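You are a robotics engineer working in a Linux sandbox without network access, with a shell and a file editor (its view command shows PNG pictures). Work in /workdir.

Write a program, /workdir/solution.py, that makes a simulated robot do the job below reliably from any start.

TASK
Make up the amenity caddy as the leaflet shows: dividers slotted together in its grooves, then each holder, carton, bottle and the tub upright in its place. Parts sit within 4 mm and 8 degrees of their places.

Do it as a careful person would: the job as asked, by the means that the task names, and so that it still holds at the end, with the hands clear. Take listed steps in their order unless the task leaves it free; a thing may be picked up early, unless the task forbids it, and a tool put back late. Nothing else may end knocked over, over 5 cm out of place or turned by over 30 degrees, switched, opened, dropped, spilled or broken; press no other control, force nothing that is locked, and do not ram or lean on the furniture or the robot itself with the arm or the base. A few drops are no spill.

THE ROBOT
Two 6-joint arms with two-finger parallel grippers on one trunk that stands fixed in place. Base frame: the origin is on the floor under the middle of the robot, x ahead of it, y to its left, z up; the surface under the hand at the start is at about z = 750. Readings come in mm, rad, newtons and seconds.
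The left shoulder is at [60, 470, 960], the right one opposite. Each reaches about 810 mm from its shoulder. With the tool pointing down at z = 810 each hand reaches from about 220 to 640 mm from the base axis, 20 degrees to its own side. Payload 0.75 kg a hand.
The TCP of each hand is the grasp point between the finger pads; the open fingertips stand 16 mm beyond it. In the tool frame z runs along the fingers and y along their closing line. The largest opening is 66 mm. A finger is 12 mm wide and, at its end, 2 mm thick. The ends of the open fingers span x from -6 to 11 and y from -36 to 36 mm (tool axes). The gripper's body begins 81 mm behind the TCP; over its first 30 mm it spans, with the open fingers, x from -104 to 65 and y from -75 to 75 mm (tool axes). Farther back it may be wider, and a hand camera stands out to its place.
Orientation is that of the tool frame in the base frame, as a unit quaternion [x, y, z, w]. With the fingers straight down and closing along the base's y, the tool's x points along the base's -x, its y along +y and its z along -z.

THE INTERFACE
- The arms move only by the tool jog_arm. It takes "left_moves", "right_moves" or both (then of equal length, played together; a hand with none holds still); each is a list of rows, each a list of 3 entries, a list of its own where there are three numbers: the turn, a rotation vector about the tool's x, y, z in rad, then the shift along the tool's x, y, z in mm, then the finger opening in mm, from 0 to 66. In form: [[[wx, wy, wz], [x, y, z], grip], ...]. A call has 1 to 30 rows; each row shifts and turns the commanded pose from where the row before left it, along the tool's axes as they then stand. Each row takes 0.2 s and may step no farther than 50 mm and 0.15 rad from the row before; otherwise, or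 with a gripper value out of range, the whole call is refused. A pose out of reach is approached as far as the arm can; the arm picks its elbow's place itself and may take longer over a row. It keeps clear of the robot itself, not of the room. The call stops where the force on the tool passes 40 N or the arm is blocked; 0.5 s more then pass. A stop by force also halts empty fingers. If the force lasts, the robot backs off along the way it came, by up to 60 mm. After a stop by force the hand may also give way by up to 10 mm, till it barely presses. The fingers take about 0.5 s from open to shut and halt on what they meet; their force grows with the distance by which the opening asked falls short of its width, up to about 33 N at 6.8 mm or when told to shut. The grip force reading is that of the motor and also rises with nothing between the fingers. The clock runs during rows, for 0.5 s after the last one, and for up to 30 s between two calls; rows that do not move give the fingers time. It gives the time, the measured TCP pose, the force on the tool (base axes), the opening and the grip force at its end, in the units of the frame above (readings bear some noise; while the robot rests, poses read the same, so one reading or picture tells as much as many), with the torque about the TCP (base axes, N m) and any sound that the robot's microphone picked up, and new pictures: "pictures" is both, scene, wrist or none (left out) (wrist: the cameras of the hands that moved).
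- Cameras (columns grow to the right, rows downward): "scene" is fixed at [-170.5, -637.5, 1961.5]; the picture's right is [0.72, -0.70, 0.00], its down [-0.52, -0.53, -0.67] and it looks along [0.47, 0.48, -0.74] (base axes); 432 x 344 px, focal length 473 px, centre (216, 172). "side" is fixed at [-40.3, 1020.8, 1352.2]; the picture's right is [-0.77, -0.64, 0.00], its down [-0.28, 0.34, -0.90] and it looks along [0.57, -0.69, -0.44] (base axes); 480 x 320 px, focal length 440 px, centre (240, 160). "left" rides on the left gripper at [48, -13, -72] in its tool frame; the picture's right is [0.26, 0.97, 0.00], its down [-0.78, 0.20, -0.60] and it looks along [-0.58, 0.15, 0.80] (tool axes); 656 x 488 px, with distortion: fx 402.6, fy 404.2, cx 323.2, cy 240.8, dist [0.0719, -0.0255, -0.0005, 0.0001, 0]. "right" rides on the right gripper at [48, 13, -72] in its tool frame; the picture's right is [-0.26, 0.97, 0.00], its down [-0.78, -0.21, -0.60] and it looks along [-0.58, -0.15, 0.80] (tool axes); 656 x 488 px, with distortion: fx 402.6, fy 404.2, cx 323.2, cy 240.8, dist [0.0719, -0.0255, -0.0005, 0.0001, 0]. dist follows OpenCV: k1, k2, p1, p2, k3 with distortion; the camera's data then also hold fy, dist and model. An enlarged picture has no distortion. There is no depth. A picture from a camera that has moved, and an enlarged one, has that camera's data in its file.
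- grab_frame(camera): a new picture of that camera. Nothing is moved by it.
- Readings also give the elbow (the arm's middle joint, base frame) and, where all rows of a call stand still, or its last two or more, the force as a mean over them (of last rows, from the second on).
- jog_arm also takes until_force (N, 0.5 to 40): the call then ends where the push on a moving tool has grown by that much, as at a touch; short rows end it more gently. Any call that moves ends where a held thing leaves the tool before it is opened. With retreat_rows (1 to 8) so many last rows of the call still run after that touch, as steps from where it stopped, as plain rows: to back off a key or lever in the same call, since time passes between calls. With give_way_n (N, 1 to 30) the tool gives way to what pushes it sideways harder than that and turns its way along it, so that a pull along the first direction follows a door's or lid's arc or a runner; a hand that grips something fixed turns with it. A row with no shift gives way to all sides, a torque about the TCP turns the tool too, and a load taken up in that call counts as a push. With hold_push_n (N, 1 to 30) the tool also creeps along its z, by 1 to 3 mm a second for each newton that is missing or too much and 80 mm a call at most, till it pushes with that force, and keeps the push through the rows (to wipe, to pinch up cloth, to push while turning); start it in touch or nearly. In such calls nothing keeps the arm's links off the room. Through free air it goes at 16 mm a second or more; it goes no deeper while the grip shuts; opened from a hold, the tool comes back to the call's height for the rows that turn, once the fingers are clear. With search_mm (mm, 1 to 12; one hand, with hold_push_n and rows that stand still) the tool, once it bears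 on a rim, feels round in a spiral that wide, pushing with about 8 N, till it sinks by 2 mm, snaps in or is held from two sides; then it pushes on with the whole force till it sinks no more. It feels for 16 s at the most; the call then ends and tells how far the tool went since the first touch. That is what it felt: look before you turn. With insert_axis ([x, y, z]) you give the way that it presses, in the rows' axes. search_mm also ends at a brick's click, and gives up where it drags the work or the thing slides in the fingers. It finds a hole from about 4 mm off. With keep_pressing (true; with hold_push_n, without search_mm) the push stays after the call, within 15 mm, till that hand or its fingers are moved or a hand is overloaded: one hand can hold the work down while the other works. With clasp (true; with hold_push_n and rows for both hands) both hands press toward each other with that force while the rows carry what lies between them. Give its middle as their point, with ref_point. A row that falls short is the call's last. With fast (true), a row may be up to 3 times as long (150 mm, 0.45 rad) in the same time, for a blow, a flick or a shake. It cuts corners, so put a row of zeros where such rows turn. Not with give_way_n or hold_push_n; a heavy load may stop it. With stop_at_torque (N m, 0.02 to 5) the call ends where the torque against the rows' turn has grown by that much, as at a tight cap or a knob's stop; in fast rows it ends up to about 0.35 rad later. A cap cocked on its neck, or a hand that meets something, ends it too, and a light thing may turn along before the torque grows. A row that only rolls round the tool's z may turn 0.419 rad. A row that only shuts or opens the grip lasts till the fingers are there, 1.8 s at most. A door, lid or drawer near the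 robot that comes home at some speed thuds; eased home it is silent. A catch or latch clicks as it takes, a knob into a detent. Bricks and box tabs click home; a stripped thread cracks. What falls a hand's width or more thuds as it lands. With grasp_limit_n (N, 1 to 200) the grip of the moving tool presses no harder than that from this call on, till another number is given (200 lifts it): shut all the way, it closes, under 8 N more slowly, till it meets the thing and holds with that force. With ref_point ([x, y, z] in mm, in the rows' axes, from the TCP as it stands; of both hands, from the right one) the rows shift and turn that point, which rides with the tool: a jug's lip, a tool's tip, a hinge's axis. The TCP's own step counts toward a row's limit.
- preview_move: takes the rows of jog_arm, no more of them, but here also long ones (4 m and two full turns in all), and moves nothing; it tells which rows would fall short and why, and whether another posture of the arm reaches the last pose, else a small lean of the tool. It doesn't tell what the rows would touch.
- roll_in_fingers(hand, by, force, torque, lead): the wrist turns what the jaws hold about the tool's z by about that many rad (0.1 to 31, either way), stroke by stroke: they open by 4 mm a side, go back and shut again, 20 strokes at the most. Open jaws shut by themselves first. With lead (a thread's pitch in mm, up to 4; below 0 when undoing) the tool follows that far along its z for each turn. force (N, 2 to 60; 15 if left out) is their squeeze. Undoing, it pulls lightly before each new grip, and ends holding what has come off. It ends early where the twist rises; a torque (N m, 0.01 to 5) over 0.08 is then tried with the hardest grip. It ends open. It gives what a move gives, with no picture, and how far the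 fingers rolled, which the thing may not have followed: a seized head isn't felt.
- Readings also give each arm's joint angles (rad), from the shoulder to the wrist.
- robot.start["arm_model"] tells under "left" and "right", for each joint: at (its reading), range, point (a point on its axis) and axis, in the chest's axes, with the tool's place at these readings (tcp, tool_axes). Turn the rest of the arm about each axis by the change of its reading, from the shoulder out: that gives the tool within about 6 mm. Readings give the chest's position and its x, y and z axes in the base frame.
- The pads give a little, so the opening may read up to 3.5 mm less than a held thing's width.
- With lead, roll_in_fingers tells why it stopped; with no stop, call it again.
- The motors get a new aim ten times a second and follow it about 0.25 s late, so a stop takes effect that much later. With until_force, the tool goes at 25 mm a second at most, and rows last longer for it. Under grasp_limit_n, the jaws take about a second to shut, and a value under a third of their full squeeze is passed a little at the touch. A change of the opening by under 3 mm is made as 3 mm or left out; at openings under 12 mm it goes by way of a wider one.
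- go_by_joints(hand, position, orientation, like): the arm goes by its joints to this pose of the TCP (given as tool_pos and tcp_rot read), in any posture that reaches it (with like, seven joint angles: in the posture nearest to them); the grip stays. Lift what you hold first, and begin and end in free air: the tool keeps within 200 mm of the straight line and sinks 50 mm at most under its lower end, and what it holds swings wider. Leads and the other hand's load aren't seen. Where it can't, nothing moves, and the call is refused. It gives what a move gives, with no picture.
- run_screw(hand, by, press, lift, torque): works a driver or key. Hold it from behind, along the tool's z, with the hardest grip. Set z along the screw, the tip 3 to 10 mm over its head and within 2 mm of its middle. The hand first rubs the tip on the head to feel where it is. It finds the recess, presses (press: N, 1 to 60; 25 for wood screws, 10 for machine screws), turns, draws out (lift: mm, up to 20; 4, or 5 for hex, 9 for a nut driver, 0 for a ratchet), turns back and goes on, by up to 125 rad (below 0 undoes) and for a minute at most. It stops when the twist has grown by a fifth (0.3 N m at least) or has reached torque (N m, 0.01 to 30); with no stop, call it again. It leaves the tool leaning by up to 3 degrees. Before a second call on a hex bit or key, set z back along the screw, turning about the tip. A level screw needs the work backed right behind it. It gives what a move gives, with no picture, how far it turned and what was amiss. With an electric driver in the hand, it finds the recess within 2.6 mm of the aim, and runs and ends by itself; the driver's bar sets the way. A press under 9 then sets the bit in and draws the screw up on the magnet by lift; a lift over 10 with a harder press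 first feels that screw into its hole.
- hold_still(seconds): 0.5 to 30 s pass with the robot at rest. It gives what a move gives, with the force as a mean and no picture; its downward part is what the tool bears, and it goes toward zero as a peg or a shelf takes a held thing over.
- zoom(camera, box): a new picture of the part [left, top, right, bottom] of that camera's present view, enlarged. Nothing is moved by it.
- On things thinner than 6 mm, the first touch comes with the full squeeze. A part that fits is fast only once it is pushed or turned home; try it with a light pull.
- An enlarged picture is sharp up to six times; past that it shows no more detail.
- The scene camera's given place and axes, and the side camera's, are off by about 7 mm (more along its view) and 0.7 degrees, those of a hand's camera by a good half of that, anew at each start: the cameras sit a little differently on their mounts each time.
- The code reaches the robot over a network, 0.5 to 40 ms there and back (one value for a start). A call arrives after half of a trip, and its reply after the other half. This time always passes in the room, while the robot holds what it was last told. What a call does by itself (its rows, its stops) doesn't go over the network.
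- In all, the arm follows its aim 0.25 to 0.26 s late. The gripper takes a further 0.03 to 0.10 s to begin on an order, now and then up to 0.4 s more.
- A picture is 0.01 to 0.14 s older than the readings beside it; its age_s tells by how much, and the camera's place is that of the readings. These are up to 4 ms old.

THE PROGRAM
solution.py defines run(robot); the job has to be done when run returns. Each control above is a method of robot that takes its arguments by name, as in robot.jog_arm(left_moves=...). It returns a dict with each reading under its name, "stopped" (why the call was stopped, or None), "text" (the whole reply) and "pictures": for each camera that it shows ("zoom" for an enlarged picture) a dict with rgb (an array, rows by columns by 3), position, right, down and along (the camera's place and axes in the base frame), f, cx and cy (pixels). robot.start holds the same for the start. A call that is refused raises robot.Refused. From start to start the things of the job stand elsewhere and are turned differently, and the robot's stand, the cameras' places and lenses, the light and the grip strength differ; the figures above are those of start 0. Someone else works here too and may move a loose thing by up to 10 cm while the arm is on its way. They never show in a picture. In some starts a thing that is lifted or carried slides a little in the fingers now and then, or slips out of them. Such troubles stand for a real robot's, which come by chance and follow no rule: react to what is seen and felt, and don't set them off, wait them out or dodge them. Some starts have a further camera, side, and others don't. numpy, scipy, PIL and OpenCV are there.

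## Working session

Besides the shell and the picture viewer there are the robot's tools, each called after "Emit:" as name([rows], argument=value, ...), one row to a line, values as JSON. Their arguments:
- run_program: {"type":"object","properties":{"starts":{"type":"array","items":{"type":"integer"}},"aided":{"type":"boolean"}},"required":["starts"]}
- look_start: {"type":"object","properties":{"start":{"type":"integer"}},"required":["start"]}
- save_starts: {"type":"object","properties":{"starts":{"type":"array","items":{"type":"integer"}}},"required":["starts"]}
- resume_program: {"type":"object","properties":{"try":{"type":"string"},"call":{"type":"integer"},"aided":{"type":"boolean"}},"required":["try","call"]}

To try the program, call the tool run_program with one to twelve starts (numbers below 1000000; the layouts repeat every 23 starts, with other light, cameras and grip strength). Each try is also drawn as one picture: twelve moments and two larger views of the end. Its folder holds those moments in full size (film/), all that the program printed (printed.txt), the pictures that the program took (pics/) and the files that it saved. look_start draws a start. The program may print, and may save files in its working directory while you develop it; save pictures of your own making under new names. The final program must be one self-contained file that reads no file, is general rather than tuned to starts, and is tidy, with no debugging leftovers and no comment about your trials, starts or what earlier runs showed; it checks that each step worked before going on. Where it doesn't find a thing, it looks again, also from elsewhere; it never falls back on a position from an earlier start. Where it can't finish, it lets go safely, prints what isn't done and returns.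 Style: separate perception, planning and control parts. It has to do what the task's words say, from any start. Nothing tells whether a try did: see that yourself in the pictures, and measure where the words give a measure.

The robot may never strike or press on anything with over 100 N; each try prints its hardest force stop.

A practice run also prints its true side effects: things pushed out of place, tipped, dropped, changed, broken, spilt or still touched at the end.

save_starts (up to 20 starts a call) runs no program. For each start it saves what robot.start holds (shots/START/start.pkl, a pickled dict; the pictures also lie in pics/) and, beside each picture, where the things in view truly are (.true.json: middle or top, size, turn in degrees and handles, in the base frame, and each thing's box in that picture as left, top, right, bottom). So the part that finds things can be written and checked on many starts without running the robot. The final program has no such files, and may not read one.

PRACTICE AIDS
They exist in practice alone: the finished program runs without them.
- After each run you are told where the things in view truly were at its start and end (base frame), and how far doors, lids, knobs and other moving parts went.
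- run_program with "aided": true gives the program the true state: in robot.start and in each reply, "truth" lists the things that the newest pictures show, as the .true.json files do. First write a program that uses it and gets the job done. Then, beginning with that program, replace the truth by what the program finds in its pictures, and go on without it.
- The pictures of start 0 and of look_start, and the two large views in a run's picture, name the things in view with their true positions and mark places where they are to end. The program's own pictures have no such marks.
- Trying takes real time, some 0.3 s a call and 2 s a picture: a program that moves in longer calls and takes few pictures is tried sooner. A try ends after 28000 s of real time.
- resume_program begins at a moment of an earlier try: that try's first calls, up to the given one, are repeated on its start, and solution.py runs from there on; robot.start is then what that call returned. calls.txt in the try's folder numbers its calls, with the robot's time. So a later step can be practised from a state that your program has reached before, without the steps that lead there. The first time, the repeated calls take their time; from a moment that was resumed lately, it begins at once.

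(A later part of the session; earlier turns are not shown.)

```bash
cd /workdir && cat src/e_planning.py
```

```text
# ======================================================================================
# Planning: where parts belong, how to hold them, where to look from and which way to go
# ======================================================================================

BACK_ROW, FRONT_ROW, COLUMNS = 20.25, -29.75, (-73.75, 14.5, 88.25)


def in_caddy(x, y, yaw=0.0):
    return 'caddy', upright((x, y, CADDY_FLOOR), yaw)


def in_holder(name, bore):
    return name, upright((BORES[bore], 0, BORE_FLOOR))


# The leaflet's steps. Each names its parts, what they sit in and their poses there.
LEAFLET = [
    {'long divider': in_caddy(0, LONG_GROOVE)},
    {'first short divider': in_caddy(SHORT_GROOVES[0], 0, 90 * DEG),
     'second short divider': in_caddy(SHORT_GROOVES[1], 0, 90 * DEG)},
    {'first holder': in_caddy(COLUMNS[0], BACK_ROW), 'second holder': in_caddy(COLUMNS[1], BACK_ROW)},
    {'tub': in_caddy(COLUMNS[2], BACK_ROW)},
    {'soap': in_caddy(COLUMNS[2], FRONT_ROW), 'shower cap': in_caddy(COLUMNS[1], FRONT_ROW),
     'dental kit': in_caddy(COLUMNS[0], FRONT_ROW)},
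    {'shampoo': in_holder('first holder', 0), 'conditioner': in_holder('first holder', 1),
     'shower gel': in_holder('second holder', 0), 'lotion': in_holder('second holder', 1)},
]
PLACES = {name: place for step in LEAFLET for name, place in step.items()}

# shape: the fingertips' depths below its top and their offsets along it, the best first
PINCHES = {
    LONG_DIVIDER: ((16,), (0, 14, -14, 30, -50)),
    SHORT_DIVIDER: ((16, 12), (12, 18, 25, 32, -30, -37)),
    HOLDER: ((11.5,), (0, -10, 10)),
    TUB: ((24, 18, 12), (0,)),
    LARGE_CARTON: ((20, 15, 11), (0, -12, 12)),
    SMALL_CARTON: ((20, 15, 11), (0, -7, 7)),
    BOTTLE: ((32, 26), (0,)),
}
SQUEEZES = {LARGE_CARTON: 12, SMALL_CARTON: 12, TUB: 16, BOTTLE: 22}
RESTS = {hand: frame(tool_rotation(-20 * DEG * side), (330, 330 * side, 980)) for hand, side in SIDES.items()}
LEANS = np.array([0, 10, -10, 20, -20, 30, -30, 40, -40]) * DEG
GRIPPER_BALLS = np.array([(0, 0, -8, 40), (0, -40, -58, 34), (0, 40, -58, 34), (0, -48, -95, 38), (0, 48, -95, 38),
                          (48, 0, -88, 34), (-70, 0, -116, 50), (0, 0, -150, 50), (0, 0, -200, 50)], float)

STAND_OFF, SHOVE = 7.0, 130.0

# margin is the clearance that the fingers need; below zero they may rest on what the thing lies on.
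Grasp = namedtuple('Grasp', 'hand hold width depth opening margin', defaults=[1.5])
Setting = namedtuple('Setting', 'seat short opening')


def platform_gap(tool, opening):
    """How far a gripper is from the robot's own platform."""
    gripper = gripper_shape(round(opening))
    beyond = np.maximum(carry(tool, gripper.corners)[:, ::2] - (PLATFORM_EDGE, PLATFORM_TOP), 0)
    edge = np.array([PLATFORM_EDGE, tool[1, 3], PLATFORM_TOP]) + np.outer(np.linspace(-150, 150, 31), Y)
    return min(np.linalg.norm(beyond, axis=1).min(), gripper.distance(carry(inverse(tool), edge)).min())


def strain(hand, reading, opening=WIDEST, spare=1):
    """How awkward a pose is for an arm: 0 where it is easy, inf where it hasn't that much to spare for corrections."""
    span, joints = np.linalg.norm(stretch(hand, reading)), joints_for(hand, reading)
    forearm, wrist, roll = np.abs(joints[3:])
    gap = platform_gap(reading, opening) if reading[0, 3] < 400 else np.inf
    if spare > min((span - 220) / 20, (600 - span) / 10, (1.19 - joints[1]) / 0.05, (0.8 + joints[1]) / 0.05,
                   (1.9 - forearm) / 0.2, (wrist - 0.2) / 0.1, (2.13 - wrist) / 0.08, (2.9 - roll) / 0.2,
                   (gap - 4) / 6):
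        return np.inf
    return ((max(span - 520, 0) / 35) ** 2 + (max(32 - gap, 0) / 7) ** 2 + 2 * max(0.6 - wrist, 0)
            + max(roll - 1.8, 0) * (1 + 8 * max(wrist - 1.5, 0)))


def arm_balls(hand, tool):
    """Balls (x, y, z, radius) that cover an arm from its elbow on."""
    elbow, wrist, _ = arm_links(hand, joints_for(hand, tool))
    return np.r_[np.c_[carry(tool, GRIPPER_BALLS[:, :3]), GRIPPER_BALLS[:, 3]],
                 np.c_[np.linspace(elbow, wrist, 6), np.full(6, 45)]]


def gap_between(balls, others):
    return (np.linalg.norm(balls[:, None, :3] - others[:, :3], axis=2) - balls[:, 3:] - others[:, 3]).min()


@functools.lru_cache(None)
def outline(shape):
    return np.r_[edge_points(shape, 1000 * Z, 2.5)[0], shape.corners]


class Room:
    """The table and the bodies that a gripper has to keep clear of."""

    FAR = 30.0

    def __init__(self, bodies):
        self.bodies = bodies + [PLATFORM]
        self.points = np.concatenate([carry(body.pose, outline(body.shape)) for body in self.bodies])

    def clearance(self, tool, opening):
        gripper = gripper_shape(round(opening))
        local, corners = carry(inverse(tool), self.points), carry(tool, gripper.corners)
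        local = local[(np.abs(local - gripper.centre) < gripper.extent + self.FAR).all(1)]
        gaps = [gripper.distance(local).min(initial=self.FAR), corners[:, 2].min() - TABLE]
        for body in self.bodies:
            local = carry(inverse(body.pose), corners)
            if (np.abs(local - body.shape.centre) < body.shape.extent + self.FAR).all(1).any():
                gaps.append(body.shape.distance(local).min())
        return min(gaps)

    def gap_around(self, shape, pose):
        """How much room the foot of an upright thing has to its sides."""
        local = carry(inverse(pose), self.points[::3]) * (1, 1, 0) + shape.centre
        return shape.hull.distance(local).min()

    def height_along(self, start, end, width):
        """How high things stand within that width of a way."""
        way, points = (end - start)[:2], self.points[:, :2] - start[:2]
        share = np.clip(points @ way / (way @ way + 1e-6), 0, 1)
        near = np.linalg.norm(points - np.outer(share, way), axis=1) < width
        return self.points[near & (self.points[:, 0] > PLATFORM_EDGE + 1), 2].max(initial=TABLE + 45)


def turns_of(shape):
    """The turns about its own upright axis that leave a thing as it was."""
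    return [upright((0, 0, 0), yaw) for yaw in np.arange(0, 2 * np.pi - 0.01, shape.period or 15 * DEG)]


def pinch(tips, heading, lean):
    """The tool's pose with the middle of its fingertips at this point."""
    rotation = tool_rotation(heading, lean)
    return frame(rotation, tips - rotation @ FINGERTIP)


def holds_of(shape):
    """Ways to hold a thing from above: the tool's pose in its frame, the width, the depth and how poor a way it is."""
    depths, offsets = PINCHES[shape]
    length, width, height = shape.size
    sides = [(0.0, width)] + [(np.pi, width)] * (shape.period > np.pi)
    sides += [(np.pi / 2, length)] if width < length < WIDEST - 10 else []
    for (heading, across), depth, offset, lean in itertools.product(sides, depths, offsets, LEANS):
        tips = spin(Z * heading)[:, 0] * offset if across == length else X * offset
        poor = (lean / 0.45) ** 2 + 0.1 * (depths[0] - depth) + 0.04 * (abs(offset) - abs(offsets[0]))
        yield pinch(tips + Z * (height - depth), heading, lean), across, depth, poor


def best_turn(belief, hand, room, poses, hold, width, rise, needed, wanted, spare=1):
    """Of a thing's equal poses the one that suits a hold best: its cost, its index and the fingers' clearance."""
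    tools = [pose @ hold for pose in poses]
    strains = [max(strain(hand, belief.as_read(hand, shifted(tool, Z * z)), spare=spare) for z in (0, rise))
               for tool in tools]
    strains = [value + 0.05 * abs(joints_for(hand, tool)[5]) for value, tool in zip(strains, tools)]
    best = np.inf, 0, 0
    for index in np.argsort(strains):
        if strains[index] >= best[0]:
            break
        clearance = room.clearance(tools[index], width)
        if clearance >= needed:
            best = min(best, (strains[index] + 6 * (max(wanted - clearance, 0) / wanted) ** 2, index, clearance))
    return best


def plan_setting(belief, hand, name, hold, width, room, spare=1):
    """How to set a part into its place with this hold, and the cost of it. spare scales the margins.

    Where the fingers have no room to follow it all the way down, they let it slide the last bit.
    """
    parent, seat = PLACES[name]
    seats = [seat @ turn for turn in turns_of(THINGS[name][0])]
    for short in (0, 8, 16):
        poses = [shifted(belief.pose(parent) @ seat, Z * (short + 3)) for seat in seats]
        cost, index, clearance = best_turn(belief, hand, room, poses, hold, width, 80 - short, 2.5 * spare, 9, spare)
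        if np.isfinite(cost):
            break
    cost += short * (2 if name in DIVIDERS else 0.5)
    return cost, Setting(seats[index], short, min(width + np.clip(clearance, 6, 12), WIDEST))


def plan_grasp(belief, name, needed):
    """The hand and the hold that serve best both to pick a part up, with the clearance needed, and to set it in."""
    shape, pose = THINGS[name][0], belief.pose(name)
    room, turns = Room(belief.bodies(but=[name])), np.array(turns_of(shape))
    around = Room(belief.bodies(but=[name]) + [belief.veil(hand) for hand in HANDS if belief.load(hand)])
    best, best_cost = None, np.inf
    for hold, width, depth, poor in sorted(holds_of(shape), key=lambda way: way[3]):
        for hand in itertools.filterfalse(belief.load, HANDS):
            if poor >= best_cost:
                return best
            cost, index, clearance = best_turn(belief, hand, around, pose @ turns, hold, width, 110, needed, 14)
            if poor + cost < best_cost:
                cost += plan_setting(belief, hand, name, hold, width, room)[0]
            if poor + cost < best_cost:
                opening = min(width + np.clip(clearance, 10, 24), WIDEST)
                best, best_cost = Grasp(hand, turns[index] @ hold, width, depth, opening), poor + cost
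    return best


def side_holds_of(shape, pose):
    """Ways to hold a toppled thing by its upper side, clear of where another hand takes it: as in holds_of."""
    up = pose[2, :3] * (1, 1, 0)
    up = unit(up * (np.abs(up) == np.abs(up).max()) if shape.period else up)
    across = np.cross(Z, up)
    thickness, breadth = np.linalg.norm(shape.size * (up, across), axis=1)
    if breadth < WIDEST - 10:
        closing, width, offsets = across, breadth, np.array([0.25, 0.35]) * shape.size[2]
    else:
        closing, width, offsets = Z, shape.size[2], np.array([0.25, -0.25, 0.37, -0.37]) * breadth
    if width > WIDEST - 10:
        return
    lying = frame(np.c_[np.cross(closing, up), closing, up], shape.centre)
    depth = min(thickness + 0.5, 21) if shape.period else thickness / 2 + 5.5
    for offset, heading, lean in itertools.product(offsets, (0, np.pi), LEANS[:3 if depth < 8 else 7]):
        yield lying @ pinch(X * offset + Z * (thickness / 2 - depth), heading, lean), width, depth, (lean / 0.3) ** 2


def plan_meeting(belief, hand, name, hold):
    """The tool's pose in which a hand holds a toppled part out, nearly upright, for the other; and its cost."""
    taker, top = other_hand(hand), Z * THINGS[name][0].size[2]
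    side_behind = spin(Z * -np.arctan2(hold[1, 2], hold[0, 2]))
    best, best_cost = None, np.inf
    for heading, tilt, x, y in itertools.product((30, 50, 70, 90), (25, 35, 45), (330, 390), (0, 80)):
        rotation = spin(-Z * SIDES[hand] * heading * DEG) @ spin(Y * tilt * DEG) @ side_behind
        place = frame(rotation, (x, y * SIDES[hand], TABLE + 180))
        cost = strain(hand, place @ hold, spare=2) + tilt / 30 + min(
            strain(taker, place @ pinch(top, turn, 0), spare=2) for turn in (0, np.pi))
        if cost < best_cost:
            best, best_cost = place @ hold, cost
    return best, best_cost


def plan_lift(belief, name, tried):
    """A grasp that lifts a toppled part so that it can be handed over, rather not where one was tried. Or None."""
    pose, room = belief.pose(name), Room(belief.bodies(but=[name]))
    best, best_cost = None, np.inf
    holds = side_holds_of(THINGS[name][0], pose)
    for (hold, width, depth, poor), hand, spare in itertools.product(holds, HANDS, (14, 9, 6)):
        opening = min(width + spare, WIDEST)
        clearance = room.clearance(shifted(pose @ hold, 6 * Z), opening)
        cost = (poor + 14 - spare + max(8 - clearance, 0)
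                + 10 * sum(np.linalg.norm((hold - old.hold)[:3, 3]) < 8 for old in tried)
                + max(strain(hand, belief.as_read(hand, shifted(pose @ hold, Z * z))) for z in (0, 80)))
        if cost < best_cost and clearance > -1:
            cost += plan_meeting(belief, hand, name, hold)[1]
            if cost < best_cost:
                best, best_cost = Grasp(hand, hold, width, depth, opening, -6), cost
    return best


def fits_in(belief, hand, tool, opening, name, needed):
    """Whether an arm can take a pose at a thing, with the clearance needed from all the others."""
    return (np.isfinite(strain(hand, belief.as_read(hand, tool), opening, spare=0))
            and Room(belief.bodies(but=[name])).clearance(tool, opening) >= needed)


def plan_parking(belief, hand, name, hold, width):
    """A pose in front of the trays in which a held part can be stood, best with room to fall over. Or None."""
    shape, room = THINGS[name][0], Room(belief.bodies(but=[name]))
    poses = [upright((x, y, TABLE), yaw) for x in (240, 270, 300, 330) for y in range(-440, 441, 40)
             for yaw in np.arange(4) * np.pi / 2]
    poses = [pose for pose in poses if not belief.covers(TRAYS + ['caddy'], pose[:3, 3])]
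    for gap in (65, 25):
        roomy = [pose for pose in poses if room.gap_around(shape, pose) > gap]
        cost, index, _ = best_turn(belief, hand, room, roomy, hold, width, 80, 5, 20)
        if np.isfinite(cost):
            return roomy[index]
    return None


def next_stop(belief, places):
    """The caddy's pose, squared up, toward the first of these places that it can slide nearer to. None if to none.

    A place is x, y and how near is near enough.
    """
    start, room = belief.pose('caddy'), Room([belief.body(name) for name in belief.loose() if name != 'caddy'])
    least = min(room.gap_around(CADDY, start) - 1, 3)
    for x, y, tolerance in places:
        way = twist_between(start, squared(upright((x, y, TABLE), yaw_of(start))))
        stops = [nudged(start, way * share) for share in np.linspace(0, 1, 40)]
        stop = list(itertools.takewhile(lambda pose: room.gap_around(CADDY, pose) > least, stops))[-1]
        if np.linalg.norm((stop - start)[:2, 3]) > tolerance:
            return squared(stop)
    return None


def plan_drawing_near(belief):
    """The caddy's next stop on its way out in front of the trays, and then in between the arms."""
    x, y = belief.pose('caddy')[:2, 3]
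    beside = [tray for tray in TRAYS if belief.knows(tray) and abs(y) > 35 and y * belief.pose(tray)[1, 3] < 0]
    fronts = [carry(belief.pose(tray), THINGS[tray][0].corners)[:, 0].min() for tray in beside]
    near = np.clip(min([x] + [front - CADDY_SIZE[1] / 2 - 10 for front in fronts]), 290, 310)
    return next_stop(belief, [(near, y, 8), (near, 0, 35)])


def plan_pushing_back(belief, home):
    """The caddy's next stop, a short way off, on its way sideways into its lane between the trays and then home."""
    x, y = belief.pose('caddy')[:2, 3]
    aside = [(x, np.clip(home[1], y - SHOVE, y + SHOVE), 20)] if x < 340 else []
    return next_stop(belief, aside + [(min(home[0] - 8, x + SHOVE), home[1], 22)])


def plan_haul(belief, goal):
    """A grasp on the wall that leads when the empty caddy is dragged to a goal. None if there is none."""
    pose, room = belief.pose('caddy'), Room(belief.bodies(but=['caddy']))
    way = (goal[:3, 3] - pose[:3, 3]) @ pose[:3, :3]
    axis, depth, opening = np.abs(way[:2]).argmax(), 22, 32
    tips = np.eye(3)[axis] * np.sign(way[axis]) * (CADDY_SIZE[axis] - CADDY_WALL) / 2 + Z * (CADDY_SIZE[2] - depth)
    best, best_cost = None, np.inf
    for hand, turn, lean in itertools.product(HANDS, (0, np.pi), LEANS):
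        hold = pinch(tips, turn + np.pi / 2 * (axis == 0), lean)
        tools = [shifted(place @ hold, Z * z) for place in (pose, goal) for z in (0, 70)]
        cost = (lean / 0.45) ** 2 + max(strain(hand, belief.as_read(hand, tool), opening) for tool in tools)
        if cost < best_cost and min(room.clearance(tool, opening) for tool in tools) > 5:
            best, best_cost = Grasp(hand, hold, CADDY_WALL, depth, opening), cost
    return best


def plan_shove(belief, goal):
    """A hand, and its tool's pose in the caddy's frame with the open fingertips just short of the trailing wall."""
    pose, room = belief.pose('caddy'), Room(belief.bodies(but=['caddy']))
    way = (goal[:3, 3] - pose[:3, 3]) @ pose[:3, :3]
    axis = np.abs(way[:2]).argmax()
    ahead = np.eye(3)[axis] * np.sign(way[axis])
    best, best_cost = None, np.inf
    for hand, lean in itertools.product(HANDS, np.array([-4, 0, 4, 8, 12, 16, 20, 30, 40]) * DEG):
        reach, depth = 5 + 14 * np.tan(max(21 * DEG - lean, 0)), 14
        tips = Z * (CADDY_SIZE[2] - depth) - ahead * (CADDY_SIZE[axis] / 2 + reach)
        hold = pinch(tips, np.arctan2(ahead[1], ahead[0]), lean)
        tools = [shifted(pose @ hold, pose[:3, :3] @ ahead * -STAND_OFF), goal @ hold]
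        clearance = room.clearance(tools[0], WIDEST)
        cost = ((lean - 20 * DEG) / 0.3) ** 2 + max(12 - clearance, 0) + max(
            strain(hand, belief.as_read(hand, shifted(tool, Z * z))) for tool in tools for z in (0, 50))
        if cost < best_cost and clearance > 0:
            best, best_cost = (hand, hold), cost
    return best


def route(belief, hand, goal):
    """Tool poses that lead straight up, across above everything and straight down to a goal."""
    start, load = belief.pose(hand), belief.load(hand)
    corners = gripper_shape(round(WIDEST)).corners
    width = 70.0
    if load:
        held = carry(belief.poses[load], THINGS[load][0].corners)
        corners, width = np.r_[corners, held], max(width, np.linalg.norm(held[:, :2], axis=1).max() + 25)
    level = Room(belief.bodies(but=[load])).height_along(start[:3, 3], goal[:3, 3], width) + 25
    return [shifted(tool, Z * max(level - carry(tool, corners)[:, 2].min(), 0)) for tool in (start, goal)] + [goal]


def passage(hand, start, goal, pace):
    """Joint angles, row by row, for a straight way that begins and ends gently; pace is in mm a row."""
    first, last = joints_for(hand, start), joints_for(hand, goal)
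    length = max(np.linalg.norm(goal[:3, 3] - start[:3, 3]), 180 * np.abs(last - first)[3:].max())
    count = int(1.5 * length / pace) + 1
    path = []
    for share in (1 - np.cos(np.arange(1, count + 1) * np.pi / count)) / 2:
        rotation = tool_at(hand, first + share * (last - first))[:3, :3]
        path.append(joints_for(hand, frame(rotation, start[:3, 3] + share * (goal[:3, 3] - start[:3, 3]))))
    return path


def swept_balls(hand, tools):
    """Balls that cover an arm on its way through these tool poses."""
    ways = [joints for start, goal in zip(tools, tools[1:]) for joints in passage(hand, start, goal, 90)]
    return np.concatenate([arm_balls(hand, tool) for tool in [tools[0]] + [tool_at(hand, j) for j in ways]])


def viewpoints(belief, hand, target, distances, headings, leans, through):
    """Reachable tool poses, with their strain, whose camera sees the target past this point of the tool."""
    ray = unit(through - CAMERA_PLACES[hand])
    for distance, heading, lean in itertools.product(distances, headings, leans):
        rotation = tool_rotation(heading, lean)
        tool = frame(rotation, target - rotation @ (CAMERA_PLACES[hand] + distance * ray))
        cost = strain(hand, belief.as_read(hand, tool))
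        if np.isfinite(cost):
            yield tool, cost


def passes_other_arm(belief, hand, goal):
    other = arm_balls(other_hand(hand), belief.pose(other_hand(hand)))
    return gap_between(swept_balls(hand, [belief.pose(hand)] + route(belief, hand, goal)), other) > 5


def keeps_off_walls(belief, hand, goal):
    """Walls aren't seen, so on its way to a goal and on to its rest an arm stays within the robot's own breadth."""
    now, ahead = ((np.abs(balls[:, 1]) + balls[:, 3]).max() for balls in (
        arm_balls(hand, belief.pose(hand)), swept_balls(hand, route(belief, hand, goal) + [RESTS[hand]])))
    return ahead < max(HALF_BREADTH, now + 15)


def clear_way(belief, hand, tool, room, busy):
    """Whether a hand can go to this pose without coming near the things, the balls of the other arm or a wall."""
    return (gap_between(arm_balls(hand, tool), busy) > 20 and room.clearance(tool, WIDEST) >= Room.FAR
            and passes_other_arm(belief, hand, tool) and keeps_off_walls(belief, hand, tool))


def plan_overview(belief, hand, target, distance, heading):
    """A pose from which the camera has a spot just beyond its fingertips, about from that side, or None."""
    room, busy = Room(belief.bodies()), arm_balls(other_hand(hand), belief.pose(other_hand(hand)))
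    options = [(cost + np.linalg.norm(turn_of(tool[:3, :3] @ tool_rotation(heading, 10 * DEG).T)) * 4, tool)
               for tool, cost in viewpoints(belief, hand, target, [distance], heading + np.arange(-6, 7) * 15 * DEG,
                                            LEANS[:7], np.array([8.0, 0, 16]))]
    options.sort(key=lambda option: option[0])
    return next((tool for _, tool in options if clear_way(belief, hand, tool, room, busy)), None)


def relative_doubt(view, bodies, veils, pivot):
    """The covariance that one picture leaves between the first two bodies."""
    doubt = np.zeros((6, 6))
    for index in (0, 1):
        edges = trace(view, bodies[index], bodies[:index] + bodies[index + 1:] + veils, pivot)
        information = (edges.slopes.T * edges.weights) @ edges.slopes * edge_weight(edges) / 4
        doubt += np.linalg.inv(information + np.linalg.inv(spread(5 * DEG, 10)))
    return doubt


def plan_watch(belief, views, hand, name, entering, tried):
    """Where, rather than at poses tried, the other hand's camera adds most to this hand's own as its load goes in."""
    watcher, parent, (shape, paint) = other_hand(hand), PLACES[name][0], THINGS[name]
    tool, foot = entering @ inverse(belief.poses[name]), entering[:3, 3]
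    bodies = [Body(shape, paint, entering, 0), belief.body(parent)] + belief.bodies(but=[name, parent] + TRAYS)

    def knowledge(who, pose):
        views[who].pose = pose @ belief.poses[who, 'camera']
        veils = [belief.veil(hand, tool), belief.veil(who, pose), PLATFORM]
        return np.linalg.inv(relative_doubt(views[who], bodies, veils, foot))

    room, own = Room(belief.bodies(but=[name])), knowledge(hand, tool)
    busy = swept_balls(hand, [belief.pose(hand)] + route(belief, hand, tool) + [shifted(tool, -40 * Z)])
    busy = np.r_[busy, np.c_[carry(entering, shape.corners[::3]), np.full(len(shape.corners[::3]), 10)]]
    weights = np.array([20, 20, shape.size[0] / 2 * (shape.period > 0), 1, 1, 0.5]) ** 2

    def blindness(pose):
        doubt = weights @ np.diag(np.linalg.inv(own + knowledge(watcher, pose)))
        return 40 * doubt ** 0.25 + 10 * any(np.linalg.norm((pose - other)[:3, 3]) < 90 for other in tried)

    options = [(cost + blindness(pose), pose)
               for pose, cost in viewpoints(belief, watcher, foot, (210, 260, 320), np.arange(-9, 10) * 20 * DEG,
                                            np.array([10, 30]) * DEG, np.array([6.0, 0, 16]))
               if cost < 3 and gap_between(arm_balls(watcher, pose), busy) > 20]
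    options.sort(key=lambda option: option[0])
    return next((pose for _, pose in options if clear_way(belief, watcher, pose, room, busy)), None)
```

```bash
cd /workdir && cat src/d_belief.py && cat src/f_control.py
```

```text
# ======================================================================================
# Perception, part 2: what all pictures tell together
# ======================================================================================

ARM_BIAS, ARM_SWAY, CAMERA_MOUNT = spread(2.5 * DEG, 6), spread(0.7 * DEG, 2.5), spread(0.35 * DEG, 4)
SWAY_LENGTH = 300.0
STANDING = spread(np.array([0.2, 0.2, 4]) * DEG, (7, 7, 0.3))
TOPPLED = spread(np.array([20, 7, 5]) * DEG, 7)
SEATED = spread(0.5 * DEG, (0.8, 0.8, 0.3))
NUDGED = spread(np.array([0.3, 0.3, 1.5]) * DEG, (2, 2, 0.5))
SWIVELLED, SLID = spread(np.array([0.7, 3.5, 0.7]) * DEG, (1.5, 0.3, 1.5)), spread(0, (2.5, 0.2, 2.5))
END_FOR_END, HALF_TURNS = upright((0, 0, 0), np.pi), np.pi * np.array([0 * Z, Z, X, Y])
SURE_FIT, GOOD_FIT, POOR_FIT, ENOUGH_EDGES = 0.78, 0.55, 0.4, 14


class Belief:
    """A Kalman filter over the things' poses, the cameras' mounts and the errors of the arms' readings.

    Each pose is kept in the frame of its parent: the base (None), a hand or another thing. An
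    arm's error is a fixed bias plus a sway that changes as the arm moves.
    """

    def __init__(self, readings, cameras):
        keys = [(hand, kind) for hand in HANDS for kind in ('bias', 'sway', 'camera')] + list(THINGS)
        self.slots = {key: slice(6 * index, 6 * index + 6) for index, key in enumerate(keys)}
        self.covariance = np.zeros((6 * len(keys), 6 * len(keys)))
        self.poses, self.parents, self.errors, self.facing, self.seated = {}, {}, {}, {}, set()
        self.readings, self.swayed_at = dict(readings), dict(readings)
        self.openings = dict.fromkeys(HANDS, WIDEST)
        for hand in HANDS:
            self.put((hand, 'camera'), inverse(readings[hand]) @ cameras[hand], CAMERA_MOUNT, hand)
            for kind, doubt in (('bias', ARM_BIAS), ('sway', ARM_SWAY)):
                self.errors[hand, kind] = np.zeros(6)
                self.loosen((hand, kind), doubt)

    def put(self, key, pose, doubt, parent=None):
        self.poses[key], self.parents[key] = pose, parent
        self.covariance[self.slots[key]] = self.covariance[:, self.slots[key]] = 0
        self.loosen(key, doubt)

    def seat(self, name, parent, pose):
        self.put(name, pose, SEATED, parent)
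        self.seated.add(name)

    def forget(self, name):
        self.poses.pop(name, None)
        self.facing.pop(name, None)
        self.seated.discard(name)

    def loosen(self, key, doubt):
        self.covariance[self.slots[key], self.slots[key]] += doubt

    def sway(self, hand):
        """Let an arm's error change by as much as the way since its last picture allows."""
        moved = twist_between(self.swayed_at[hand], self.readings[hand])
        kept = np.exp(-(moved[3:] @ moved[3:] + 400 ** 2 * moved[:3] @ moved[:3]) / SWAY_LENGTH ** 2)
        slot = self.slots[hand, 'sway']
        self.errors[hand, 'sway'] *= kept
        self.covariance[slot] *= kept
        self.covariance[:, slot] *= kept
        self.loosen((hand, 'sway'), ARM_SWAY * (1 - kept ** 2) + spread(0.05 * DEG, 0.15))
        self.swayed_at[hand] = self.readings[hand]

    def error(self, hand):
        return self.errors[hand, 'bias'] + self.errors[hand, 'sway']

    def as_read(self, hand, tool):
        """The reading at which the tool truly has this pose."""
        return nudged(tool, -self.error(hand))

    def pose(self, key):
        """Where a hand's tool, a camera or a thing is in the base frame."""
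        if key in HANDS:
            return nudged(self.readings[key], self.error(key))
        return self.poses[key] if self.parents[key] is None else self.pose(self.parents[key]) @ self.poses[key]

    def slopes(self, key):
        """How that pose's twist follows from the filter's state."""
        slopes = np.zeros((6, len(self.covariance)))
        if key in HANDS:
            slopes[:, self.slots[key, 'bias']] = slopes[:, self.slots[key, 'sway']] = np.eye(6)
        elif self.parents[key] is None:
            slopes[:, self.slots[key]] = np.eye(6)
        else:
            parent = self.pose(self.parents[key])
            slopes = lever(self.pose(key)[:3, 3] - parent[:3, 3]) @ self.slopes(self.parents[key])
            slopes[:, self.slots[key]] = np.kron(np.eye(2), parent[:3, :3])
        return slopes

    def slopes_from(self, key, observer):
        return self.slopes(key) - lever(self.pose(key)[:3, 3] - self.pose(observer)[:3, 3]) @ self.slopes(observer)

    def doubt_from(self, key, observer):
        slopes = self.slopes_from(key, observer)
        return slopes @ self.covariance @ slopes.T

    def knows(self, key):
        return key is None or key in HANDS or key in self.poses and self.knows(self.parents[key])

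    def known(self):
        return [name for name in THINGS if self.knows(name)]

    def loose(self):
        """The known things that stand by themselves."""
        return [name for name in self.known() if self.parents[name] is None]

    def stands(self, name):
        return self.pose(name)[2, 2] > 0.95

    def load(self, hand):
        return next((name for name in self.known() if self.parents[name] == hand), None)

    def play(self, name):
        """How a thing may move when it is touched, in its parent's axes. A held one swivels between the pads."""
        if self.parents[name] not in HANDS:
            return NUDGED
        to_foot = lever(self.poses[name][:3, 3] - PAD)
        return to_foot @ SWIVELLED @ to_foot.T

    def slide(self, name):
        """Take a held part to have slid through the fingers until they caught it again near its top."""
        pose, height = self.poses[name], THINGS[name][0].size[2]
        self.poses[name] = pose @ frame(place=Z * (carry(inverse(pose), PAD)[2] + 4 - height))
        self.loosen(name, 9 * self.play(name))

    def body(self, key):
        if key in HANDS:
            return Body(fingertips_shape(self.openings[key]), 'black', self.pose(key), 0)
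        return Body(*THINGS[key], self.pose(key), 0)

    def bodies(self, but=()):
        return [self.body(name) for name in self.known() if name not in but]

    def veil(self, hand, tool=None):
        """A gripper as something that hides things."""
        pose = self.pose(hand) if tool is None else tool
        return Body(gripper_shape(round(self.openings[hand])), 'black', pose, 2)

    def surroundings(self, name):
        """What may hide a thing or lie behind it. Until the trays are found, a part is taken to stand on one."""
        if name in HANDS:
            return []
        bodies = self.bodies(but=[name]) + [self.veil(hand) for hand in HANDS] + [PLATFORM]
        if name in PARTS and not self.knows(TRAY_OF[name]):
            bodies.append(Body(TRAY_GROUND, 'brown', upright((*self.pose(name)[:2, 3], TABLE)), 0))
        return bodies

    def shown(self, view, name):
        """Whether a thing's middle lies well inside a picture and near enough to be measured."""
        middle = carry(self.pose(name), THINGS[name][0].centre)
        return view.shows(view.project(middle), 25) and 0 < (middle - view.eye) @ view.pose[:3, 2] < 600

    def sight(self, view, hand, key, slack, turned=False):
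        """Fit a thing to a picture, allowing it that slack (in its parent's axes) beyond the filter's doubt."""
        view.pose, body = self.pose((hand, 'camera')), self.body(key)
        body = body._replace(pose=body.pose @ END_FOR_END) if turned else body
        slack = in_axes(self.pose(self.parents[key]), slack) if self.parents.get(key) else slack
        return locate(view, body, self.surroundings(key), self.doubt_from(key, (hand, 'camera')) + slack)

    def absorb(self, hand, key, sighting, slack):
        """Correct everything by a sighting. One that the filter can't explain means that the thing has moved."""
        information, slopes = sighting.information, self.slopes_from(key, (hand, 'camera'))
        for moved in (False, True):
            weight = np.linalg.solve(np.eye(6) + information @ slopes @ self.covariance @ slopes.T, information)
            if moved or key in HANDS or sighting.twist @ weight @ sighting.twist < 30:
                break
            self.loosen(key, 2 * slack)
        gain = self.covariance @ slopes.T @ weight
        change = gain @ sighting.twist
        self.covariance -= gain @ slopes @ self.covariance
        self.covariance = (self.covariance + self.covariance.T) / 2
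        for other, slot in self.slots.items():
            if other in self.errors:
                self.errors[other] += change[slot]
            elif other in self.poses:
                self.poses[other] = nudged(self.poses[other], change[slot])

    def observe(self, view, hand, key, least=GOOD_FIT, widening=1):
        """Look for a known thing near its place: True if it is there, False if not, None if the view can't tell."""
        slack = np.zeros((6, 6)) if key in HANDS else self.play(key) * widening ** 2
        sighting = self.sight(view, hand, key, slack)
        if sighting is None or sighting.count < ENOUGH_EDGES * (1 + (widening > 1)):
            return None
        if sighting.quality < least:
            return False if sighting.quality < POOR_FIT else None
        if key not in HANDS:
            self.loosen(key, self.play(key) / 400)
        self.absorb(hand, key, sighting, slack)
        return True

    def review(self, view, hand, wanted):
        """Observe all that a picture shows, and search farther for wanted things that are free to move.

        Sure fits go first, so that a doubtful one can't mislead the rest.
        """
        view.pose = self.pose((hand, 'camera'))
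        names = [name for name in dict.fromkeys([*wanted, *THINGS])
                 if self.knows(name) and (name in wanted or self.shown(view, name))]
        seen = {name: self.observe(view, hand, name, SURE_FIT) for name in names}
        seen = {name: seen[name] or self.observe(view, hand, name) for name in names}
        free = set(wanted) - self.seated
        return {name: seen[name] or name in free and self.observe(view, hand, name, 0.7, 4) or seen[name]
                for name in names}

    def reconsider(self, view, hand, name):
        """Some things fit nearly as well slid along themselves, end for end or, once toppled, upside down."""
        along = np.r_[0, 0, 0, self.poses[name][:3, 0]] * THINGS[name][0].size[0] / 10
        slack = np.outer(along, along) + spread(0.2 * DEG, 0.3)
        for turned in (False, True) if name in DIVIDERS else ():
            fit, body = self.sight(view, hand, name, slack, turned), self.body(name)
            if fit and fit.quality > GOOD_FIT and np.linalg.norm(fit.twist[3:]) > 6:
                slid = body._replace(pose=nudged(body.pose @ (END_FOR_END if turned else np.eye(4)), fit.twist))
                if preference(view, slid, body, self.surroundings(name)) > 20:
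                    self.loosen(name, slack)
                    self.absorb(hand, name, fit, slack)
                    self.facing.pop(name, None)
        view.pose, body = self.pose((hand, 'camera')), self.body(name)
        turns = [body.shape.turned(turn) for turn in HALF_TURNS[:2 if self.stands(name) else 4]]
        evidence = self.facing.get(name, np.zeros(4))
        for index, turn in enumerate(turns[1:], 1):
            evidence[index] += preference(view, body._replace(pose=body.pose @ turn), body, self.surroundings(name))
        best = evidence[:len(turns)].argmax()
        self.poses[name], self.facing[name] = self.poses[name] @ turns[best], evidence[np.arange(4) ^ best]

    def mistook_dividers(self, view):
        """Whether a picture shows that what was taken for the long divider is two short ones in a row."""
        name = DIVIDERS[0]
        return name in self.loose() and has_gap(view, self.body(name), self.surroundings(name))

    def retilt(self, looks, name):
        """One picture shows a toppled plate alike at two tilts. Take the one that suits all these looks.

        A look is a view and the thing's surroundings in it.
        """
        body, doubt = self.body(name), spread(2 * DEG, 4)

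        def support(pose):
            sightings = [locate(view, body._replace(pose=pose), others, doubt) for view, others in looks]
            return sum(sighting.quality for sighting in sightings if sighting)

        tilts = [body.pose @ body.shape.turned(X * angle) for angle in np.arange(-72, 73, 8) * DEG]
        self.put(name, max(tilts, key=support), 4 * doubt)

    def point_away(self, name, place):
        """A thing that tips over lands with its top away from the place where it stood."""
        body = self.body(name)
        away = unit(carry(body.pose, body.shape.centre)[:2] - place)
        if body.pose[:3, 2] @ (*away, 2) < 0:
            self.poses[name] = self.poses[name] @ body.shape.turned(X * np.pi)

    def covers(self, names, place):
        """Whether a place on the table lies within the outline of one of these things."""
        return any((np.abs(carry(inverse(body.pose), place)) < body.shape.extent)[:2].all()
                   for body in map(self.body, filter(self.knows, names)))

    def candidates(self, view, name, shape):
        """Poses at which a picture's colours suggest that a thing may stand, if it looks like that shape."""
        veils = [self.veil(hand) for hand in HANDS] + [PLATFORM] + (self.bodies(but=TRAYS) if name in TRAYS else [])
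        others = self.bodies(but=TRAYS if name in PARTS else PARTS)
        stock = [self.pose(part)[:3, 3] for part in self.known() if TRAY_OF.get(part) == name]
        two_ended = shape.period > np.pi or shape is not THINGS[name][0]
        yaws = (0, np.pi / 2) if name in TRAYS else (0, np.pi) if two_ended else (0,)
        for place in likely_places(view, shape, THINGS[name][1], TABLE + TRAY_FLOOR * (name in PARTS), veils):
            if overlaps(shape, place, others) or stock and np.linalg.norm(np.mean(stock, axis=0) - place[:3, 3]) > 110:
                continue
            if name in PARTS and all(map(self.knows, TRAYS)):
                place[2, 3] = TABLE + TRAY_FLOOR * self.covers(TRAYS, place[:3, 3])
            yield from (place @ upright((0, 0, 0), yaw) for yaw in yaws)

    def best_fit(self, view, hand, name, guesses):
        """Of some guesses (a pose and its doubt) the one that fits a picture best: the fit, its sighting, the guess."""
        best = 0, None, None
        for guess in guesses:
            self.put(name, *guess)
            sighting = self.sight(view, hand, name, NUDGED) if self.shown(view, name) else None
            if sighting and sighting.count >= ENOUGH_EDGES * (2 if name in PARTS else 5) and sighting.quality > best[0]:
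                scene = view, self.body(name)._replace(pose=nudged(guess[0], sighting.twist)), self.surroundings(name)
                if fills_its_outline(*scene) and not (name in DIVIDERS and has_gap(*scene)):
                    best = sighting.quality, sighting, guess
            if best[0] > 0.93:
                break
        self.forget(name)
        return best

    def search(self, view, hand, name, may_have_fallen=False):
        """Look for a thing all over a picture. True if it is found."""
        view.pose, shape = self.pose((hand, 'camera')), THINGS[name][0]
        places, doubt = list(self.candidates(view, name, shape)), STANDING * (1 if name in PARTS else 4)
        quality, sighting, guess = self.best_fit(view, hand, name, [(place, doubt) for place in places])
        if may_have_fallen and quality < 0.88:
            guesses = [(place, in_axes(place, TOPPLED)) for place in places]
            for box, lying in ways_to_lie(shape):
                guesses += [(place @ lying, in_axes(place, TOPPLED)) for place in self.candidates(view, name, box)]
            fallen = self.best_fit(view, hand, name, guesses)
            if fallen[0] > max(quality + 0.05, 0.7):
                quality, sighting, guess = fallen
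        if quality < (0.62 if name in PARTS else 0.7):
            return False
        self.put(name, guess[0], guess[1] + spread((0, 0, 30 * DEG * (shape.period > 0)), (200, 200, 0)))
        self.absorb(hand, name, sighting, NUDGED)
        if shape.period > np.pi or not self.stands(name):
            self.reconsider(view, hand, name)
        return True


def overlaps(shape, pose, bodies):
    """Whether a thing at this pose would share its room with one of the bodies."""
    probes = carry(pose, shape.centre + np.outer([-0.3, 0, 0.3], X * shape.size[0]))
    return any(body.shape.distance(carry(inverse(body.pose), probes)).min() < 4 for body in bodies)


# ======================================================================================
# Control: moving soft arms to exact poses
# ======================================================================================

JOINT_PLAY, TREMOR = np.array([3.0, 18.0, 8.0, 3.0, 5.0, 3.0]) / 1000, 0.002
ROW_LIMIT, LONGEST_SHIFT, LONGEST_TURN = 30, 48.0, 0.145
BRISK, GENTLE = 40.0, 10.0


class Slipped(Exception):
    """A held part has left the fingers."""


class Arm:
    """One arm as the motors see it.

    Friction holds each joint until its aim is some way ahead. The middle and the half width
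    of that dead band are learnt from every free move, and aims are set ahead accordingly.
    """

    def __init__(self, hand, reply):
        self.hand = hand
        self.read(reply)
        self.aim, self.grip, self.holding = self.pose, WIDEST, 0.0
        self.band = np.c_[np.zeros(6), JOINT_PLAY]
        self.doubt = np.array([np.diag([play, 0.3 * play]) ** 2 for play in JOINT_PLAY])
        self.way = np.zeros(6)

    def read(self, reply):
        rotation = Rotation.from_quat(reply[self.hand + '_tcp_rot']).as_matrix()
        self.pose = frame(rotation, reply[self.hand + '_tool_pos'])
        self.joints = joints_for(self.hand, self.pose)
        self.opening, self.upward_force = float(reply[self.hand + '_opening']), reply[self.hand + '_force'][2]

    def rows_along(self, path):
        """Rows that lead the joints along a path of joint angles, one row or more for each."""
        rows, before = [], self.joints
        for joints in path:
            step, before = joints - before, joints
            self.way = np.where(np.abs(step) > 1e-4, np.sign(step), 0)
            rows += self.rows_to(tool_at(self.hand, joints + self.band[:, 0] + self.way * self.band[:, 1]))
        return rows

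    def rows_to(self, aim):
        turn, shift = turn_of(self.aim[:3, :3].T @ aim[:3, :3]), aim[:3, 3] - self.aim[:3, 3]
        count = int(max(np.linalg.norm(turn) / LONGEST_TURN, np.linalg.norm(shift) / LONGEST_SHIFT)) + 1
        rows = [[(turn / count).tolist(), (shift @ self.aim[:3, :3] @ spin(turn * index / count) / count).tolist(),
                 self.grip] for index in range(count)]
        self.aim = aim
        return rows

    def still_rows(self, count):
        return [[[0.0] * 3, [0.0] * 3, self.grip]] * count

    def learn(self, travel):
        """After a free move of so many rad, the joints that moved rest at one end of their dead bands."""
        lag = joints_for(self.hand, self.aim) - self.joints
        for joint in np.flatnonzero(self.way):
            drift = JOINT_PLAY[joint] * min(travel + 0.03, 0.6)
            doubt = self.doubt[joint] + np.diag([drift, 0.3 * drift]) ** 2
            end = np.array([1.0, self.way[joint]])
            gain = doubt @ end / (end @ doubt @ end + TREMOR ** 2)
            self.band[joint] += gain * (lag[joint] - end @ self.band[joint])
            self.doubt[joint] = doubt - np.outer(gain, end @ doubt)
        self.band[:, 1] = np.clip(self.band[:, 1], 0.3 * JOINT_PLAY, 2.5 * JOINT_PLAY)

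    def lose_aim(self):
        """A call that was cut short leaves the aim about where the tool is."""
        self.aim, self.way = self.pose, np.zeros(6)
        self.doubt[:, 0, 0] += JOINT_PLAY ** 2


class Rig:
    """The robot as the job uses it: moves to true poses, grips, and looks that keep the belief up to date."""

    def __init__(self, robot):
        self.robot, self.gains = robot, {}
        self.arms = {hand: Arm(hand, robot.start) for hand in HANDS}
        self.views = {hand: View(robot.start['pictures'][hand], 1) for hand in HANDS}
        self.belief = Belief({hand: self.arms[hand].pose for hand in HANDS},
                             {hand: self.views[hand].pose for hand in HANDS})
        self.calibrations = dict.fromkeys(HANDS, 0)

    def note(self, reply):
        for hand, arm in self.arms.items():
            arm.read(reply)
            self.belief.readings[hand], self.belief.openings[hand] = arm.pose, round(2 * arm.opening) / 2

    def send(self, rows, **options):
        """Play each hand's rows. False if the robot stopped them."""
        count = max(map(len, rows.values())) + 1
        rows = {hand: moves + self.arms[hand].still_rows(count - len(moves)) for hand, moves in rows.items()}
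        for first in range(0, count, ROW_LIMIT):
            moves = {hand + '_moves': moves[first:first + ROW_LIMIT] for hand, moves in rows.items()}
            reply = self.robot.jog_arm(**moves, **options)
            self.note(reply)
            for hand, arm in self.arms.items():
                halted = reply['stopped'] and (hand in rows or hand + ' hand' in reply['stopped'])
                if halted or hand + ' hand out of reach' in reply['text']:
                    arm.lose_aim()
            if reply['stopped']:
                self.note(self.robot.hold_still(seconds=1))
            self.check_loads()
            if reply['stopped']:
                return False
        return True

    def check_loads(self):
        """Fingers that have closed further tell that their part has gone, or hangs by a narrower end."""
        for hand, arm in self.arms.items():
            name = self.belief.load(hand)
            if name and arm.opening < 0.5 * arm.holding:
                raise Slipped(hand)
            if name and arm.opening < arm.holding - 3:
                self.belief.slide(name)
                arm.holding = arm.opening

    def follow(self, paths, free):
        """Lead each hand's joints along a path. free tells that nothing should be in touch at the end."""
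        before = {hand: self.arms[hand].joints for hand in paths}
        done = self.send({hand: self.arms[hand].rows_along(path) for hand, path in paths.items()})
        for hand in paths if done and free else ():
            self.arms[hand].learn(np.abs(self.arms[hand].joints - before[hand]).max())
        return done

    def move(self, routes, pace=BRISK, free=True):
        """Lead each hand through its tool poses."""
        paths = {}
        for hand, tools in routes.items():
            poses = [self.arms[hand].pose] + [self.belief.as_read(hand, tool) for tool in tools]
            paths[hand] = [joints for leg in zip(poses, poses[1:]) for joints in passage(hand, *leg, pace)]
        return self.follow(paths, free)

    def stir(self, hand, tool, radius):
        """Sink to a pose and circle there, so that an edge that bears on a rim slides off it."""
        start, goal = self.arms[hand].pose, self.belief.as_read(hand, tool)
        sinking = [nudged(start, twist_between(start, goal) * share) for share in (0.3, 0.6, 0.85, 1)]
        angles = np.arange(1, 17) * np.pi / 4
        circling = [shifted(goal, radius * min(0.4 + angle / 12, 1) * spin(Z * angle)[:, 0]) for angle in angles]
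        return self.follow({hand: [joints_for(hand, pose) for pose in sinking + circling + [goal]]}, free=False)

    def travel(self, hand, goal, steps=3):
        """Take a hand over the top of everything to a goal, or with 2 steps to a place above it."""
        if not self.belief.load(other_hand(hand)) and not passes_other_arm(self.belief, hand, goal):
            self.rest(other_hand(hand))
        return any(self.move({hand: route(self.belief, hand, goal)[:steps]}) for _ in range(2))

    def rest(self, *hands):
        """Take hands out of the way."""
        away = [hand for hand in hands if np.linalg.norm(self.miss(hand, RESTS[hand])) > 40]
        if away:
            self.move({hand: route(self.belief, hand, RESTS[hand]) for hand in away})

    def rise(self, hand, height, pace=2 * GENTLE):
        self.move({hand: [shifted(self.belief.pose(hand), Z * height)]}, pace)

    def miss(self, hand, tool):
        return self.belief.pose(hand)[:3, 3] - tool[:3, 3]

    def held_up(self, hand, tool):
        """Whether a hand has come down on something short of a pose."""
        return self.miss(hand, tool)[2] > 3 and self.arms[hand].upward_force > 12

    def settle(self, hand, tool, tolerance, tries=3):
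        """Go to a pose nearby and correct until the tool rests within the tolerance of it."""
        for _ in range(tries):
            if np.linalg.norm(self.miss(hand, tool) * (1, 1, 0.5)) > tolerance and not self.held_up(hand, tool):
                self.move({hand: [tool]}, GENTLE)

    def drag(self, hand, tool):
        """Move something heavy along the table, making up for how far the soft arm lags."""
        self.move({hand: [tool]}, 1.5 * GENTLE, free=False)
        lag = self.miss(hand, tool) * (1, 1, 0)
        self.move({hand: [shifted(tool, -unit(lag) * min(np.linalg.norm(lag), 15))]}, GENTLE, free=False)
        self.relax(hand)

    def relax(self, hand):
        """Stop pushing on whatever the hand touches."""
        self.follow({hand: [self.arms[hand].joints]}, free=False)

    def grip(self, hand, opening, squeeze=200):
        """Open or shut the fingers, with at most that force; gives the opening that they come to."""
        arm = self.arms[hand]
        arm.grip = float(opening)
        self.send({hand: arm.still_rows(1)}, grasp_limit_n=squeeze)
        arm.holding = arm.opening
        return arm.opening

    def look(self, hand, wanted=()):
        """Take a picture and check the things in it. Gives for each whether it is where it was thought to be."""
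        belief, picture = self.belief, self.robot.grab_frame(camera=hand)['pictures'][hand]
        if hand not in self.gains:
            self.gains[hand] = white_balance(picture)
        view = self.views[hand] = View(picture, self.gains[hand])
        belief.sway(hand)
        if self.calibrations[hand] < 4 and belief.openings[hand] > WIDEST - 3:
            self.calibrations[hand] += bool(belief.observe(view, hand, hand, SURE_FIT))
        return belief.review(view, hand, wanted)
```

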